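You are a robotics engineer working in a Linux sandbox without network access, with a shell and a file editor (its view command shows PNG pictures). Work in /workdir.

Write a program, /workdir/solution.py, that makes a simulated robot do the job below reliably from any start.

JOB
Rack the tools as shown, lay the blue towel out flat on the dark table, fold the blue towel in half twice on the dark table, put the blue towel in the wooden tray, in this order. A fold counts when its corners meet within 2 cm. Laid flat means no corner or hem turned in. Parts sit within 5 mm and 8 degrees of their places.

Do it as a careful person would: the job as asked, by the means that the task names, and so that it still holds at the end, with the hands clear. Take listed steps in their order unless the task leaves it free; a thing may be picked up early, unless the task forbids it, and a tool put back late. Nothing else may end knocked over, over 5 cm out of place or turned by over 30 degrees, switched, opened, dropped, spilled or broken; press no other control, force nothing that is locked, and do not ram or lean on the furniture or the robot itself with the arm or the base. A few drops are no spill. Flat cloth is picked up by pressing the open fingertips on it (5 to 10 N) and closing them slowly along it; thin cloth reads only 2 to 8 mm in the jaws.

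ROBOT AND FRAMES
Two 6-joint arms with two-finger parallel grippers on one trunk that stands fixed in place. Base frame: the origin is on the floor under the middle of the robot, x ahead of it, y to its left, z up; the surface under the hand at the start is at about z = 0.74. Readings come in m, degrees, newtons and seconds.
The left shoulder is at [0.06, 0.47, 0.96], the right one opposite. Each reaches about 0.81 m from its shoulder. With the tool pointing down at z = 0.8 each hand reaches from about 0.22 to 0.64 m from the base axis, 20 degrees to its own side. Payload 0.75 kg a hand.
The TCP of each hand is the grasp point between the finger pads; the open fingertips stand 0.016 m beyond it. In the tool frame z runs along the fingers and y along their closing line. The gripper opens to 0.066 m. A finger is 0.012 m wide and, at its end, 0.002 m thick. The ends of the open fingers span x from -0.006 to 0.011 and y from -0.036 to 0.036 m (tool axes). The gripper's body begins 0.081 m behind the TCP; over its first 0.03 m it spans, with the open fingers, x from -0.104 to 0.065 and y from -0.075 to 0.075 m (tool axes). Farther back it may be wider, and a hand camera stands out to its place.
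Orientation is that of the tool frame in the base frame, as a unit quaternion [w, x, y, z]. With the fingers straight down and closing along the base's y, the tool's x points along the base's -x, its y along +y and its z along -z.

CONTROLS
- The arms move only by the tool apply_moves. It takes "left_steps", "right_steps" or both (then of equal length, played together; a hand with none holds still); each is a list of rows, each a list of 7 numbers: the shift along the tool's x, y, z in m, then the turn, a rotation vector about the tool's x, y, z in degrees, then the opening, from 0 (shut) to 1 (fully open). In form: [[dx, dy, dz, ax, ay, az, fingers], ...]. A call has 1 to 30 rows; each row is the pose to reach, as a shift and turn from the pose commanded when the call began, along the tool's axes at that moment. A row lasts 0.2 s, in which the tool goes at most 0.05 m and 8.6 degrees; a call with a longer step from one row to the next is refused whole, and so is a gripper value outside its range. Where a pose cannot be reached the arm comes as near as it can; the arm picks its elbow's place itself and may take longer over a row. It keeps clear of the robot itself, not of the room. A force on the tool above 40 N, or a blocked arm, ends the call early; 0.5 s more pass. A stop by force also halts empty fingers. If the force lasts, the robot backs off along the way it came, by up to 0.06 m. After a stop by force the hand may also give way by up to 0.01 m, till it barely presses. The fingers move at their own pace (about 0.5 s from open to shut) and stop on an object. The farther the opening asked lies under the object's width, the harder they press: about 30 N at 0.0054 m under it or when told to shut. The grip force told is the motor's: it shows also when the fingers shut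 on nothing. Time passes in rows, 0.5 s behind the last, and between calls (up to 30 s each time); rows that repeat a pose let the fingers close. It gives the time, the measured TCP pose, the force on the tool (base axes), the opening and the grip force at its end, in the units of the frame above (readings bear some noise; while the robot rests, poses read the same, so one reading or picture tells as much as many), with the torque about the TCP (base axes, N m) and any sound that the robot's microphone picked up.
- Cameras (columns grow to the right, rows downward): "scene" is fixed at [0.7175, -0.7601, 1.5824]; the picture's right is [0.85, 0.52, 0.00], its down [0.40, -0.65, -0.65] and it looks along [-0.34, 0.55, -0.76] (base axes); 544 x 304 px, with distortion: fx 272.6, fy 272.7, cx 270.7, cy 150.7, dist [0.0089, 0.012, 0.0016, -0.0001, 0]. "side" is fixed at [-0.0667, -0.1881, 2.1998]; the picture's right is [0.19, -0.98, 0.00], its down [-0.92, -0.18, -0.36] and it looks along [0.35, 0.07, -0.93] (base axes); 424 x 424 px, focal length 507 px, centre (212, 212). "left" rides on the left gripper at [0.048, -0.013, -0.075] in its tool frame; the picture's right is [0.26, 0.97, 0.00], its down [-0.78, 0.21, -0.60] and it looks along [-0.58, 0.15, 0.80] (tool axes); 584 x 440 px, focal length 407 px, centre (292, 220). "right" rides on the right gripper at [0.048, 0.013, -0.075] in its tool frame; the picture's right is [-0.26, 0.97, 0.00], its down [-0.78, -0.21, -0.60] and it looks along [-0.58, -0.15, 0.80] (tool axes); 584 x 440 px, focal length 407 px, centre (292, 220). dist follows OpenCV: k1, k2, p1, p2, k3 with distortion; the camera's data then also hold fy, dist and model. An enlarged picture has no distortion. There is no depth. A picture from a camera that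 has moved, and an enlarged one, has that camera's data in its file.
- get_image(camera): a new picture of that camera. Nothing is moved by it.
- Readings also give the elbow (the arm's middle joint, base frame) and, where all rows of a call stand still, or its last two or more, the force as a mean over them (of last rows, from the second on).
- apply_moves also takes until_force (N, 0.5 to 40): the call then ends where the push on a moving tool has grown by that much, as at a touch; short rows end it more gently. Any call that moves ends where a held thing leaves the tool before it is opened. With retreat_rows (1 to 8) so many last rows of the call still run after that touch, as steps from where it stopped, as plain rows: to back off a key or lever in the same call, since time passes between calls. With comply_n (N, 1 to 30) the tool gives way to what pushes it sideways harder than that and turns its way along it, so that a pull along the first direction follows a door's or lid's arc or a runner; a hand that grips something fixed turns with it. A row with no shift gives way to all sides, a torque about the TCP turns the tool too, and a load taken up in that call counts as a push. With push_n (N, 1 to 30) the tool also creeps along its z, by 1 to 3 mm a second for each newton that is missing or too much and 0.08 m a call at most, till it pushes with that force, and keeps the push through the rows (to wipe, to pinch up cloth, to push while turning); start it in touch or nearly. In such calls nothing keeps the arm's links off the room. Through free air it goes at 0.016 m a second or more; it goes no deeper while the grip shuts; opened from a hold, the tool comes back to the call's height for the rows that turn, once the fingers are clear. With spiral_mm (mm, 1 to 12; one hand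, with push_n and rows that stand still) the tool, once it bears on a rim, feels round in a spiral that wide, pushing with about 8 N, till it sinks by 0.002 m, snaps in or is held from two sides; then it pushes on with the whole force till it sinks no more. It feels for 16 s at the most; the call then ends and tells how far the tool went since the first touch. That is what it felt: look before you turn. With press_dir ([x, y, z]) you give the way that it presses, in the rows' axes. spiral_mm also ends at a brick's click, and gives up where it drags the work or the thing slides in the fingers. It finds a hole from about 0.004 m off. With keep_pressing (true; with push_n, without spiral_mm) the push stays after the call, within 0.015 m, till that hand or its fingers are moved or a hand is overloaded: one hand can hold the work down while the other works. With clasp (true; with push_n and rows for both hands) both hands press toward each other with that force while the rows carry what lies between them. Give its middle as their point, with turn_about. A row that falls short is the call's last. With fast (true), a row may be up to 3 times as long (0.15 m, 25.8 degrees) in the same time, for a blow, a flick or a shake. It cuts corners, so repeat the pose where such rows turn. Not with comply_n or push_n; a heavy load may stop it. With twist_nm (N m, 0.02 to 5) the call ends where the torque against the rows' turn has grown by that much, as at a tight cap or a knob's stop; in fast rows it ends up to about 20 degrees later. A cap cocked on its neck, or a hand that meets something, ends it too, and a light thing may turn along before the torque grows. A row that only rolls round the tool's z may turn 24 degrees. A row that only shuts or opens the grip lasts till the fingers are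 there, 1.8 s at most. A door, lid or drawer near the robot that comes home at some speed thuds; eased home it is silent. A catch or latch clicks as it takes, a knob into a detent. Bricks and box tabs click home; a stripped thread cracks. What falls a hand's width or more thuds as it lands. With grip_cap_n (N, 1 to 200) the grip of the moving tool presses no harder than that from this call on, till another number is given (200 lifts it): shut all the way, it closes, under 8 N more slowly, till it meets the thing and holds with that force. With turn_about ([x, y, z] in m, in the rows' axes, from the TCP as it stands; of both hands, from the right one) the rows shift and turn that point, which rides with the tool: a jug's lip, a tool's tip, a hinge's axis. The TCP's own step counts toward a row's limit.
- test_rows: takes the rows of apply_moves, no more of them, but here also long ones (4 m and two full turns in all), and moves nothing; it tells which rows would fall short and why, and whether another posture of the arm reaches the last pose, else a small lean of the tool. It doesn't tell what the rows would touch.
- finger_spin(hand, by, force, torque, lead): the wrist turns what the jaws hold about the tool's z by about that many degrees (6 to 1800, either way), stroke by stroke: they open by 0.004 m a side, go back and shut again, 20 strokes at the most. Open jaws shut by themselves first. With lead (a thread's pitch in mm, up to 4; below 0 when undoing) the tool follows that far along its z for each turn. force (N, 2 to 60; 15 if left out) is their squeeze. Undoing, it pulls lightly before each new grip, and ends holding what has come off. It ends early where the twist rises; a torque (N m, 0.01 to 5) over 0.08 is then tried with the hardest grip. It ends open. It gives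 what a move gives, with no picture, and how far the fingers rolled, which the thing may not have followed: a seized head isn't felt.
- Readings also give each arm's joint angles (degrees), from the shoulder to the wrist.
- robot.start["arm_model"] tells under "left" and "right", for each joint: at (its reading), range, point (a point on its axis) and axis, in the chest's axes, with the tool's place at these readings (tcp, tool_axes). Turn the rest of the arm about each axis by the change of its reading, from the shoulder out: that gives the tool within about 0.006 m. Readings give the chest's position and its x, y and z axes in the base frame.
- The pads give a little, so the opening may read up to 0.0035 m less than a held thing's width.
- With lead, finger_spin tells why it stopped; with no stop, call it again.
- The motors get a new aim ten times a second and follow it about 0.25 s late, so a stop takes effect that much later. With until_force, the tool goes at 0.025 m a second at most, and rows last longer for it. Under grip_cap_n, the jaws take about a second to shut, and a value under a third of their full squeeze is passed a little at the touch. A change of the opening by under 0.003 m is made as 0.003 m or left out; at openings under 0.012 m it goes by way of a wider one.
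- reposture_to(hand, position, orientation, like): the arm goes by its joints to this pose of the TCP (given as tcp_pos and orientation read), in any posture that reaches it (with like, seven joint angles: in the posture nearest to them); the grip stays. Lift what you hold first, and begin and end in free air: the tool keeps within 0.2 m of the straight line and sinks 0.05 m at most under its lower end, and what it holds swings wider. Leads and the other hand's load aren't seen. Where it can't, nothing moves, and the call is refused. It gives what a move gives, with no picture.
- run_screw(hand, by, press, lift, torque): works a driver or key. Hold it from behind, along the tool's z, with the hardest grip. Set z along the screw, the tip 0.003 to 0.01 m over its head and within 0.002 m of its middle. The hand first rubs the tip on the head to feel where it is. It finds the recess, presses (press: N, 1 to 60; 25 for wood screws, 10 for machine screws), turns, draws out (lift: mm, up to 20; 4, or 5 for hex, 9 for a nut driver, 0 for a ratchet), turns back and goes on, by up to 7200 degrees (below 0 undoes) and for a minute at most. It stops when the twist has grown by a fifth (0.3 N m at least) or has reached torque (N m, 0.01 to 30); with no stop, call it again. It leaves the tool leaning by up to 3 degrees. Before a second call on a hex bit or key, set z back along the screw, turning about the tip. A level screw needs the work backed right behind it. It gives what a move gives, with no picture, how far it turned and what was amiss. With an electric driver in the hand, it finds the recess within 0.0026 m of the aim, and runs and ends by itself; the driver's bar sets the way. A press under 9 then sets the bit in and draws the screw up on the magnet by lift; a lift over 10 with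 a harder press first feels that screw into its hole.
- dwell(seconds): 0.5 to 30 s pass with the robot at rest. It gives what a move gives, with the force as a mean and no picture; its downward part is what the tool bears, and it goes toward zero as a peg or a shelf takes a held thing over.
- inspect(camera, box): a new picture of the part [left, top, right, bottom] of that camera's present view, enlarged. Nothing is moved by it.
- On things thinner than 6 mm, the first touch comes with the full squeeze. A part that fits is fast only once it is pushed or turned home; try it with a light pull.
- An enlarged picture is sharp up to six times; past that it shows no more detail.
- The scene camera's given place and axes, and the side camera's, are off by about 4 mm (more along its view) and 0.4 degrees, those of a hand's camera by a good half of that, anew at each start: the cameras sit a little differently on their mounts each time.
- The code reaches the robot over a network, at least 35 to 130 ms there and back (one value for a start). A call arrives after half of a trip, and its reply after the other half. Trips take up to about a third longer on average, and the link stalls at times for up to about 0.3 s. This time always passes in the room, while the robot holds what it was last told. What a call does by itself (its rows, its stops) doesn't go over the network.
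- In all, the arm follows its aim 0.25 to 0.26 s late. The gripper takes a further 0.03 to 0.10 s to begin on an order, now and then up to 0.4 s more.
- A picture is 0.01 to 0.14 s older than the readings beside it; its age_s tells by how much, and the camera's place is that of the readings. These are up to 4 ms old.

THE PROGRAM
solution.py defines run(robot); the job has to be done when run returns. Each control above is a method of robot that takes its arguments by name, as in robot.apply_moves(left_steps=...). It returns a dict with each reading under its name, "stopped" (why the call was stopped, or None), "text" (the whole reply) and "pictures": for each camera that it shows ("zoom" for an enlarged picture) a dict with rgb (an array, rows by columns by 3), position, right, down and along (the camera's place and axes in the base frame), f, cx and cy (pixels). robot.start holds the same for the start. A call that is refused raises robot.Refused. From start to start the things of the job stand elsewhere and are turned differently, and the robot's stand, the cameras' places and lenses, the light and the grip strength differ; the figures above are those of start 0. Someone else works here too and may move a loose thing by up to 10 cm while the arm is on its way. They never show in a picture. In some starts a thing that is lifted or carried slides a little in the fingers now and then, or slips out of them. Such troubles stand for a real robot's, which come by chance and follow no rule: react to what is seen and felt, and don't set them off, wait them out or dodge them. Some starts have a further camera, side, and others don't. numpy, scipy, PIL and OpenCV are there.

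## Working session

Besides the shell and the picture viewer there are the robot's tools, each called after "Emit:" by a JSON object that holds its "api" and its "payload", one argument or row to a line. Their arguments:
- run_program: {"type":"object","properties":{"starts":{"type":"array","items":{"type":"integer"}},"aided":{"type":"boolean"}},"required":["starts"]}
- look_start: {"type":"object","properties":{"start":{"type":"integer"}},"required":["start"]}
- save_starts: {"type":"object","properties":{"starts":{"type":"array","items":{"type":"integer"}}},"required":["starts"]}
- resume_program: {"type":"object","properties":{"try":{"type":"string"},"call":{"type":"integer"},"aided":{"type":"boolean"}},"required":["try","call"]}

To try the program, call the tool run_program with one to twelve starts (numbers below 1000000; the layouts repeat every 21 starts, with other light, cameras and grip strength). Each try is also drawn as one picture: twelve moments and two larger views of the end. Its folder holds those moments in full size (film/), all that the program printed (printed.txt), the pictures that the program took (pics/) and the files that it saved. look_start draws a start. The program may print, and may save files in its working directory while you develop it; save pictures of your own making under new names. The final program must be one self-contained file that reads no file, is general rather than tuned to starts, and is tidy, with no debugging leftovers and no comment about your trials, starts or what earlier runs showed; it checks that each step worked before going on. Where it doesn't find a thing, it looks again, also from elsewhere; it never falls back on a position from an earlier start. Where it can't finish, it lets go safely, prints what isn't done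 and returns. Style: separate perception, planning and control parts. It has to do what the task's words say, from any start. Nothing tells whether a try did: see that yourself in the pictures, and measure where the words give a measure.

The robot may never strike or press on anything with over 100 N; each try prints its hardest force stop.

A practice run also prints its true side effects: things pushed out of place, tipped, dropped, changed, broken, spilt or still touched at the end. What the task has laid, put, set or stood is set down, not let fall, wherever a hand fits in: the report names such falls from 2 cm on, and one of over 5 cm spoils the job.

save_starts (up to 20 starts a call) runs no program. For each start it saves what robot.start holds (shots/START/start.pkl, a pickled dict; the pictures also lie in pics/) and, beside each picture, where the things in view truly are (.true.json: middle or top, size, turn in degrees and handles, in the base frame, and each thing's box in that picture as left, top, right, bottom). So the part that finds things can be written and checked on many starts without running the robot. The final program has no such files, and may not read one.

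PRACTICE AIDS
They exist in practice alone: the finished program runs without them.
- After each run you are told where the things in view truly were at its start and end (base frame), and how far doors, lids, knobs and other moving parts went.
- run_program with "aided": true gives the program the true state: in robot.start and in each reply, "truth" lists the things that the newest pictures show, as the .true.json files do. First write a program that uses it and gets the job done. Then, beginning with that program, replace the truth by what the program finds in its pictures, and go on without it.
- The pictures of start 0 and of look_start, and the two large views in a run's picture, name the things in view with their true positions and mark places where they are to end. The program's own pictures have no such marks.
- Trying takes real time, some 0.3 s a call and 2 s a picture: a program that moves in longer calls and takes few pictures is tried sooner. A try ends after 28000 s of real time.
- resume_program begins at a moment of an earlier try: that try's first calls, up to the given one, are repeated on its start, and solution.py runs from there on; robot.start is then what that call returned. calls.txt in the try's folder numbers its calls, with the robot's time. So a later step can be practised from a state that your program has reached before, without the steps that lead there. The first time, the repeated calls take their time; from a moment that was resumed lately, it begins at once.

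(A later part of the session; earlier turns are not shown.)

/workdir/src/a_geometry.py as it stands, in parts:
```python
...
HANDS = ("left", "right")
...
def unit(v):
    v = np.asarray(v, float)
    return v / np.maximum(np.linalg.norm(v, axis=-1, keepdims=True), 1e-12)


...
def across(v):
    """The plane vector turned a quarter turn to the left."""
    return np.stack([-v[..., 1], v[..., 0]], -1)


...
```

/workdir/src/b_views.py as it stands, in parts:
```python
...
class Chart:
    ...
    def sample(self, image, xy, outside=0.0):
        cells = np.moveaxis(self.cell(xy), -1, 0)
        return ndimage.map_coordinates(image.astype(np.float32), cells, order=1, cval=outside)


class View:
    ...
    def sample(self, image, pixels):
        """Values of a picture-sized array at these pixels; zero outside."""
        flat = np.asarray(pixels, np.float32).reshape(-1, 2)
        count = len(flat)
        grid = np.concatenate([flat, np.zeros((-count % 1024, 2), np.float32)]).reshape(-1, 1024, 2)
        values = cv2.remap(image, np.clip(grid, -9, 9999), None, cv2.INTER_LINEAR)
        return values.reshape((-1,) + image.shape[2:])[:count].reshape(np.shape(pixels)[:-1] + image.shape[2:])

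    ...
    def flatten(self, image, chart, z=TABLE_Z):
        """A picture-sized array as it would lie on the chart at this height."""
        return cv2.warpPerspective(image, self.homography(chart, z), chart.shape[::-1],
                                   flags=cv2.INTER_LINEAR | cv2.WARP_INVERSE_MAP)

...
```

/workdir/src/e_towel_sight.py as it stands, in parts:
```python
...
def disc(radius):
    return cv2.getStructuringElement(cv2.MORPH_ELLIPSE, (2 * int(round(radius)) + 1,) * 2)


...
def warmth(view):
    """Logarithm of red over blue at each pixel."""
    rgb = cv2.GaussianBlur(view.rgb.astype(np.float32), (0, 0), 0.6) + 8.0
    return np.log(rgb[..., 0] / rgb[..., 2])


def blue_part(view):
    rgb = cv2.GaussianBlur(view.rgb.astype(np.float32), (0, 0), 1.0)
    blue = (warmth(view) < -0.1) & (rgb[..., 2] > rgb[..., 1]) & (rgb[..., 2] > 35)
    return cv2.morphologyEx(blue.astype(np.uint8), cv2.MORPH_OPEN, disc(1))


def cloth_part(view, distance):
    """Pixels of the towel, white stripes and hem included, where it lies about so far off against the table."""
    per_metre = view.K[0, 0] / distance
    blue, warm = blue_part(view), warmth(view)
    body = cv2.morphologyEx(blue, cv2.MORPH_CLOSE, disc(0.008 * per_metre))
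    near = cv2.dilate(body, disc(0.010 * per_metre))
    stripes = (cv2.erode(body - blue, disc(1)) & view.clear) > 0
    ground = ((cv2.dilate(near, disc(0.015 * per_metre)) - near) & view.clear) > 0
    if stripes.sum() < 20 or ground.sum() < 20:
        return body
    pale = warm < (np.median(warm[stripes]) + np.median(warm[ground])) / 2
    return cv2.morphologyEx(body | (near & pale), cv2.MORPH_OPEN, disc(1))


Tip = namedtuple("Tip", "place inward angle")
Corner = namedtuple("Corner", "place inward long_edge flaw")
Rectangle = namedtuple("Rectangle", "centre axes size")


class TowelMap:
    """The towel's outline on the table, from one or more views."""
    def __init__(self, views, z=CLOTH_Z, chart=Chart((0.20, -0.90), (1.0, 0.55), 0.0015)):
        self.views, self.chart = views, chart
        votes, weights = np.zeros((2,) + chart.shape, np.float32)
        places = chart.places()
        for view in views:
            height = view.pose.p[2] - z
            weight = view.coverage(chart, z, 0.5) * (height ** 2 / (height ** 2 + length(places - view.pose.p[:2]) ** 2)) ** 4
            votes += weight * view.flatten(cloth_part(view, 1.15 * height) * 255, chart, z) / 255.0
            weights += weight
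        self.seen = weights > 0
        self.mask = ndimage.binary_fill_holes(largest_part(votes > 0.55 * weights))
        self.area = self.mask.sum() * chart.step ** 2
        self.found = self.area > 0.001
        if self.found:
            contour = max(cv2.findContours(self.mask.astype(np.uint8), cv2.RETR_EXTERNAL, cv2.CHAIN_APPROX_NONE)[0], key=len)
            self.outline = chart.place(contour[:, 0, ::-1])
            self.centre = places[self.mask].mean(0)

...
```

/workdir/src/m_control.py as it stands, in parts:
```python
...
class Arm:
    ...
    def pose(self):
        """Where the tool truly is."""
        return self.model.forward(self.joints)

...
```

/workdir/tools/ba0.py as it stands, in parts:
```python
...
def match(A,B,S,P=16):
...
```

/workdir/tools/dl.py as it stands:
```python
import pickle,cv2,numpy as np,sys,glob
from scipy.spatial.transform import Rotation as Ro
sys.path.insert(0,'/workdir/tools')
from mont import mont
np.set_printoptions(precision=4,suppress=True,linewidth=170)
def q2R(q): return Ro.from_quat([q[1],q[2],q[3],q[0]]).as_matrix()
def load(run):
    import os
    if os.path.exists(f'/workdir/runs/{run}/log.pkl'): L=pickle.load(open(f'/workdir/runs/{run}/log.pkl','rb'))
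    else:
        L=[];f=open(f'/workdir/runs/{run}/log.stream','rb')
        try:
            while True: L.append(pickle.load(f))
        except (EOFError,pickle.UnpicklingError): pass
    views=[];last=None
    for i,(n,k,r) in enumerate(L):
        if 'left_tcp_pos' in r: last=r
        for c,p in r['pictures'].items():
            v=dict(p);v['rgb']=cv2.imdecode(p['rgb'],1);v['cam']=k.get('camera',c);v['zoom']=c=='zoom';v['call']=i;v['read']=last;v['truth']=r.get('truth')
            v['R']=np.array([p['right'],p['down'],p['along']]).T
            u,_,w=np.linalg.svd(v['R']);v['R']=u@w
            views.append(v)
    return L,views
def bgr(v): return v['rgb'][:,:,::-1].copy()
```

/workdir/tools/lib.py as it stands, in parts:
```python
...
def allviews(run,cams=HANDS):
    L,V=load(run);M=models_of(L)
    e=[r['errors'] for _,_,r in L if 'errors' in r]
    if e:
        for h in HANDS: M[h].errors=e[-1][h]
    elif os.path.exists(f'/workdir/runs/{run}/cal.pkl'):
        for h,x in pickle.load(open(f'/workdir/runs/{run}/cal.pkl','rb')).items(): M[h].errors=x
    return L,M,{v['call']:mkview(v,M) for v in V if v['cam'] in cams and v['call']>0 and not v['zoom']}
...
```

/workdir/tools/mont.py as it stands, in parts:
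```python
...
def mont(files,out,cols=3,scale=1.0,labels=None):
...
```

Emit:
{"api": "resume_program", "payload": {
  "try": "009_start5",
  "call": 58,
  "aided": true
}}

```text
start 5: the program ran to its end; ended at 178 s after 42 calls; force stops 0; side effects: none; picture: runs/015_start5/film.png
truly, at the start (base frame, m): tool stand middle [0.597, 0.318, 0.766], turned -91.0 degrees; small shaker middle [0.485, 0.576, 0.789], turned 4.0 degrees; copper jigger middle [0.478, 0.213, 0.776], turned 84.0 degrees; walnut muddler middle [0.361, 0.4, 0.816], turned -65.0 degrees; short bar spoon middle [0.304, 0.413, 0.757], turned -87.0 degrees; strainer top middle [0.469, 0.411, 0.764], turned 60.0 degrees; shaker cap middle [0.407, 0.491, 0.751], turned 174.0 degrees; blue towel middle [0.644, -0.284, 0.76], its own corners [[0.679, -0.314, 0.741], [0.74, -0.245, 0.741], [0.662, -0.233, 0.786], [0.547, -0.405, 0.742]], 23% lying open; dark table top [0.63, 0.0, 0.74], turned -90.0 degrees; wooden tray top [0.386, -0.382, 0.746], turned -87.0 degrees; spoon rest middle [0.304, 0.418, 0.748], turned -87.0 degrees
truly, at the end (base frame, m): tool stand middle [0.597, 0.318, 0.766], turned -91.0 degrees; small shaker middle [0.485, 0.576, 0.789], turned 4.0 degrees; copper jigger middle [0.478, 0.213, 0.776], turned 84.0 degrees; walnut muddler middle [0.361, 0.4, 0.816], turned -65.0 degrees; short bar spoon middle [0.304, 0.413, 0.757], turned -87.0 degrees; strainer top middle [0.469, 0.411, 0.764], turned 60.0 degrees; shaker cap middle [0.407, 0.491, 0.751], turned 174.0 degrees; blue towel middle [0.454, -0.064, 0.746], its own corners [[0.396, 0.089, 0.741], [0.55, 0.082, 0.741], [0.584, -0.223, 0.741], [0.363, -0.231, 0.741]], 71%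 lying open; dark table top [0.63, 0.0, 0.74], turned -90.0 degrees; wooden tray top [0.386, -0.382, 0.746], turned -87.0 degrees; wooden tray middle [0.386, -0.382, 0.755], turned -87.0 degrees; spoon rest middle [0.304, 0.418, 0.748], turned -87.0 degrees
wall 162 cpu 0
```

```bash
cd /workdir; cat runs/015_start5/o.txt | sed -E 's/ +/ /g' | grep -v -E "^(left_|right_|chest)"| cut -c1-260
```

```text
[7 128s] near right pos [ 421.2 -173.3 757.2] lag [-3. -1.7 -4.5] F [-2.1 -1.8 1.5] w 0.04 0.0
[8 130s] t: 129.7
ri
[8 130s] pushed right pos [ 421.8 -172.7 756.8] lag [-2.4 -1.1 -4.9] F [-3.5 -2.8 9.8] w 0.0402 1.1
[9 133s] shut right pos [ 423.1 -171.6 757. ] lag [-1.1 -0.1 -4.6] F [-3.3 -3.4 9. ] w 0.0024 10.9
[10 134s] wait right pos [ 423.1 -171.6 757. ] lag [-1.1 -0.1 -4.6] F [-3. -2.2 9.3] w 0.0024 10.9
[12 137s] up right pos [ 422.2 -172.6 777.3] lag [-2. -1. -9.3] F [1.1 0.6 2.2] w 0.0023 10.5
[13 137s] w 0.0023 F [1. 1. 2.] tip [ 420. -170. 761.] [400 91 741] [573 89 741] [ 592 -233 741] [ 373 -235 741] open 0.78
[16 140s] regained right pos [ 414.4 -179.1 802.4] lag [-2. -1.8 -7.5] F [-0.4 0.3 -0.6] w 0.0403 0.1
[20 146s] near right pos [452.8 -80.8 760.7] lag [-1.3 -2.9 -4.2] F [1.5 0.9 1.3] w 0.0403 0.2
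[21 148s] t: 147.6
[21 148s] pushed right pos [454.3 -79.3 756.7] lag [ 0.2 -1.5 -8.3] F [0.7 0.8 9.4] w 0.0398 0.8
[22 150s] shut right pos [461.5 -65.5 756.6] lag [ 7.3 12.4 -8.4] F [-6.3 -7.5 8.4] w 0.0073 21.2
[23 152s] wait right pos [461.5 -65.4 756.6] lag [ 7.3 12.5 -8.4] F [-4.9 -7.4 8.6] w 0.0073 20.9
[25 154s] up right pos [454.3 -64. 769.5] lag [ 0.1 13.8 -20.4] F [3. 2.9 1. ] w 0.0022 4.2
[26 154s] w 0.0022 F [3. 3. 1.] tip [451. -64. 754.] [396 89 741] [550 82 741] [ 583 -228 741] [ 363 -231 741] open 0.72
[29 158s] regained right pos [449.3 -67.8 794.9] lag [-1.9 -2.2 -7.9] F [1.1 1.8 0.6] w 0.0402 0.0
[33 165s] near right pos [ 498.7 -120.4 757.8] lag [-4.1 -3. -7.1] F [-3.1 -2.3 2.7] w 0.0402 0.2
[34 167s] t: 166.7
rig
[34 167s] pushed right pos [ 500. -119.5 757.4] lag [-2.8 -2.1 -7.5] F [-4.4 -3.4 6.5] w 0.0401 0.1
[35 170s] shut right pos [ 502.4 -118.4 757.7] lag [-0.4 -1. -7.2] F [-3. -2.1 7. ] w 0.0024 5.7
[36 171s] wait right pos [ 502.5 -118.4 757.7] lag [-0.3 -1. -7.2] F [-3.6 -2.8 7. ] w 0.0024 5.1
[38 174s] up right pos [ 499. -120.5 773.8] lag [ -3.7 -3.1 -16.2] F [2. 0.9 0. ] w 0.0023 5.5
[39 174s] w 0.0023 F [2. 1. 0.] tip [ 499. -122. 758.] [396 89 741] [550 82 741] [ 582 -221 741] [ 363 -231 741] open 0.7
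[42 178s] regained right pos [ 492.6 -125.3 797.2] lag [-2.4 -2.3 -8. ] F [-2.3 -1.6 -0.4] w 0.0403 0.1
```

```bash
cd /workdir; python3 - <<'EOF'
import sys;sys.path.insert(0,'tools')
from lib import *
for run in ['013_start5','009_start5','014_start35','014_start26']+[os.path.basename(r) for r in glob.glob('runs/005*')][:1]:
    L,_=load(run);print(run)
    for h in HANDS:
        out=[];g=None;prev=False
        for i,(n,k,r) in enumerate(L[:215]):
            if h+'_steps' in k: g=k[h+'_steps'][-1][6]
            if g==0 and h+'_finger_force' in r and n!='get_image':
                out.append(('' if prev else '\n  %d: '%i)+'%.1f/%.0f'%(r[h+'_gripper_width']*1e3,r[h+'_finger_force']));prev=True
            elif g: prev=False
        print(h,' '.join(out))
EOF
```

```text
013_start5
left 
right 
  24: 2.8/8 2.6/7 2.6/7 2.6/7 2.6/7 2.6/7 
  48: 2.8/6 2.5/5 2.5/5 2.6/5 2.5/5 2.5/5
009_start5
left 
  23: 2.4/10 2.4/10 2.3/9 2.3/9 2.3/10 2.3/9 2.3/9 2.3/9 2.3/9 2.3/9 2.3/9 2.3/10 2.3/9 2.3/9 2.3/9 2.3/9 2.3/9 2.3/9 2.3/9 2.5/10 2.5/10 
  65: 2.8/11 2.4/11 2.4/10 2.4/10 2.4/10 2.4/11 2.4/11
right 
  11: 2.0/33 2.2/33 2.2/33 2.0/33 2.0/33 1.9/33 1.9/33 1.9/33 1.9/33 1.9/33 1.9/33 2.0/33 2.0/33 2.2/33 2.2/33 2.0/33 2.0/33 
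  41: 2.5/11 2.5/10 2.5/10 2.4/10 2.4/10 2.4/11 2.5/11 
  65: 5.9/6 1.8/33 1.7/33 1.7/33 1.7/33 1.7/33 1.7/33
014_start35
left 
  96: 4.5/4 3.1/2 3.4/3 3.4/2 3.1/2 3.1/2 3.1/2 3.1/2 3.1/2 3.1/2 3.1/2 3.1/2 3.1/3 
  142: 3.1/4 1.4/20 1.4/20 1.7/20 1.4/20 1.4/20 1.4/20 1.4/20 1.4/20 1.4/20 1.4/20 1.4/20 1.4/20 
  211: 4.5/3 0.0/16 0.0/15 0.0/16
right 
  32: 2.8/20 2.5/20 2.5/21 2.5/20 2.5/20 2.8/20 2.8/20 
  48: 3.1/20 2.8/20 2.2/20 2.2/20 2.2/20 2.2/20 2.2/20 2.2/20 
  65: 4.8/5 3.9/3 3.6/2 3.6/2 2.2/20 2.2/20 2.2/20 2.2/20 
  82: 5.6/3 1.7/20 1.7/20 1.7/20 1.7/20 1.7/20 1.7/20 1.7/20 1.7/20 1.7/20 1.7/20 1.7/20 1.7/20 1.7/20 1.7/20 1.7/20 1.7/20 1.7/20 1.7/20 1.7/20 1.7/20 
  128: 3.9/20 3.6/20 3.4/20 3.4/20 3.4/20 3.4/20 3.6/19 3.6/20 3.6/20 3.6/20 3.6/19 3.6/20 3.6/20 3.6/20 3.6/20 3.4/20 3.1/20 3.1/20 3.1/20 3.1/20 3.1/20 
  177: 2.5/20 2.5/20 2.5/20 2.5/20 2.5/20 2.5/20 2.5/19 2.5/20 2.5/20 
  197: 2.5/4 2.5/4 2.5/4 2.5/4 2.2/4 2.2/4 2.2/4 2.2/3 2.2/4 2.2/3 2.2/4 2.2/4 2.2/4 2.2/4 2.2/4 2.2/4
014_start26
left 
  45: 4.0/5 2.9/3 2.9/3 2.9/2 2.9/3 2.9/3 2.9/3 2.9/3 2.9/3 2.9/4 2.9/3 2.9/3 2.9/3 2.9/3 2.9/3 2.9/3 2.9/3 2.9/3 2.9/3 2.9/3 2.9/3 2.9/3 2.9/3 2.9/4
right 
  32: 2.2/24 2.2/24 2.2/24 2.2/24 2.2/24 2.2/24 2.2/25 2.2/23 2.2/24 2.2/23 2.2/24 2.2/24 2.2/24 2.2/25 2.2/24 2.2/25 2.2/24 2.2/24 2.2/24 
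  64: 2.5/3 0.0/19 0.0/19 0.0/19 0.0/19 0.0/19 0.0/19 0.0/19 0.0/18 
  91: 4.0/3 2.2/24 2.2/24 2.2/24 2.2/24 2.2/24 2.2/24 
  107: 2.9/24 2.5/24 2.5/24 2.5/24 2.5/24 2.5/24 2.5/24 2.5/24 2.5/24 
  125: 8.6/16 4.3/24 4.0/24 4.0/24 4.0/24 4.0/24 4.0/24 4.0/24 
  142: 2.9/6 2.9/6 2.2/3 2.2/3 2.2/3 2.2/3 2.2/3 2.2/3 
  159: 2.2/6 2.2/5 
  173: 6.5/11 4.0/4 4.0/5 4.0/5 3.6/4 3.2/3 3.2/3 3.2/4 
  190: 4.7/6 4.3/5 4.0/4 4.0/4 4.0/4 2.5/24 2.2/24 2.2/24 2.2/24 
  208: 6.8/11 6.5/9 3.2/24 3.2/24 3.2/24 3.2/24 3.2/24
005_start4
left 
right 
  76: 0.0/26 0.0/26
```

```bash
cd /workdir; python3 - <<'EOF'
s=open('src/e_towel_sight.py').read()
a=s.index('def cloth_part');b=s.index('Tip = namedtuple')
s=s[:a]+'''def cloth_part(view, distance):
    """Pixels of the towel where it lies about so far off against the table, and how white each pixel is (0 to 1)."""
    per_metre = view.K[0, 0] / distance
    blue, warm = blue_part(view), warmth(view)
    body = cv2.morphologyEx(blue, cv2.MORPH_CLOSE, disc(0.008 * per_metre))
    near = cv2.dilate(body, disc(0.010 * per_metre))
    stripes = (cv2.erode(body - blue, disc(1)) & view.clear) > 0
    ground = ((cv2.dilate(near, disc(0.015 * per_metre)) - near) & view.clear) > 0
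    if stripes.sum() < 20 or ground.sum() < 20:
        return body, np.zeros_like(warm)
    white = np.median(warm[stripes])
    pale = warm < (white + np.median(warm[ground])) / 2
    darkest = cv2.erode(cv2.GaussianBlur(warm, (0, 0), 1.0), disc(0.009 * per_metre))
    return (cv2.morphologyEx(body | (near & pale), cv2.MORPH_OPEN, disc(1)),
            np.clip((warm - darkest) / np.maximum(white - darkest, 0.08), 0.0, 1.0))


'''+s[b:]
s=s.replace('''        votes, weights = np.zeros((2,) + chart.shape, np.float32)
''','''        votes, weights = np.zeros((2,) + chart.shape, np.float32)
        self.whiteness, best = np.zeros((2,) + chart.shape, np.float32)
''').replace('''            votes += weight * view.flatten(cloth_part(view, 1.15 * height) * 255, chart, z) / 255.0
''','''            cloth, whiteness = cloth_part(view, 1.15 * height)
            votes += weight * view.flatten(cloth * 255, chart, z) / 255.0
            self.whiteness[weight > best] = view.flatten(whiteness, chart, z)[weight > best]
            best = np.maximum(best, weight)
''')
open('src/e_towel_sight.py','w').write(s)
EOF
cat > tools/maps.py <<'EOF'
from lib import *
import re
note=lambda *a:0
def maps(run):
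    """(label, views) of each map taken in a run"""
    L,M,V=allviews(run);out=[]
    for line in open(f'/workdir/runs/{run}/o.txt'):
        m=re.match(r'\[(\d+) \d+s\] (MAP|area)',line)
        if not m: continue
        c=int(m.group(1));vs=[]
        for k in range(c,0,-1):
            if k in V and V[k].pose.p[2]>.98: vs.insert(0,V[k])
            elif k in V or L[k][0]=='get_image' or any(s[-1][6]<.99 and k<c and L[k-1][0]!='get_image' and k+1 not in V and False for s in []) : break
            elif vs and not (k+1 in V or k+2 in V or k+3 in V): break
        if vs: out.append((f"{run.split('start')[1]}:{c}",vs))
    return out
EOF
cat > /tmp/b.py <<'EOF'
import sys;sys.path.insert(0,'/workdir/tools')
from maps import *
ims=[];lab=[]
for run,pick in (('009_start5',(1,2)),('009_start3',(1,)),('014_start14',(1,)),('014_start35',(1,))):
  A=maps(run)
  for i in pick:
    l,vs=A[i];m=TowelMap(vs);o=ndimage.gaussian_filter1d(m.outline,2,axis=0,mode='wrap');t=unit(np.roll(o,-5,0)-np.roll(o,5,0));n=across(t)
    if m.chart.sample(m.mask,o+.006*n).mean()<.5: n=-n;print('flip')
    d=np.arange(-.003,.06,.001);P=m.chart.sample(m.whiteness,o[None]+d[:,None,None]*n)
    ims.append(cv2.cvtColor(cv2.resize(np.pad((P*255).astype(np.uint8),((0,0),(0,1100-len(o))))[:,:900],None,fx=2,fy=2),cv2.COLOR_GRAY2BGR));lab.append(l)
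mont(ims,'/workdir/view/a.png',1,1,lab)
EOF
python3 /tmp/b.py
```

```text
(no output)
```

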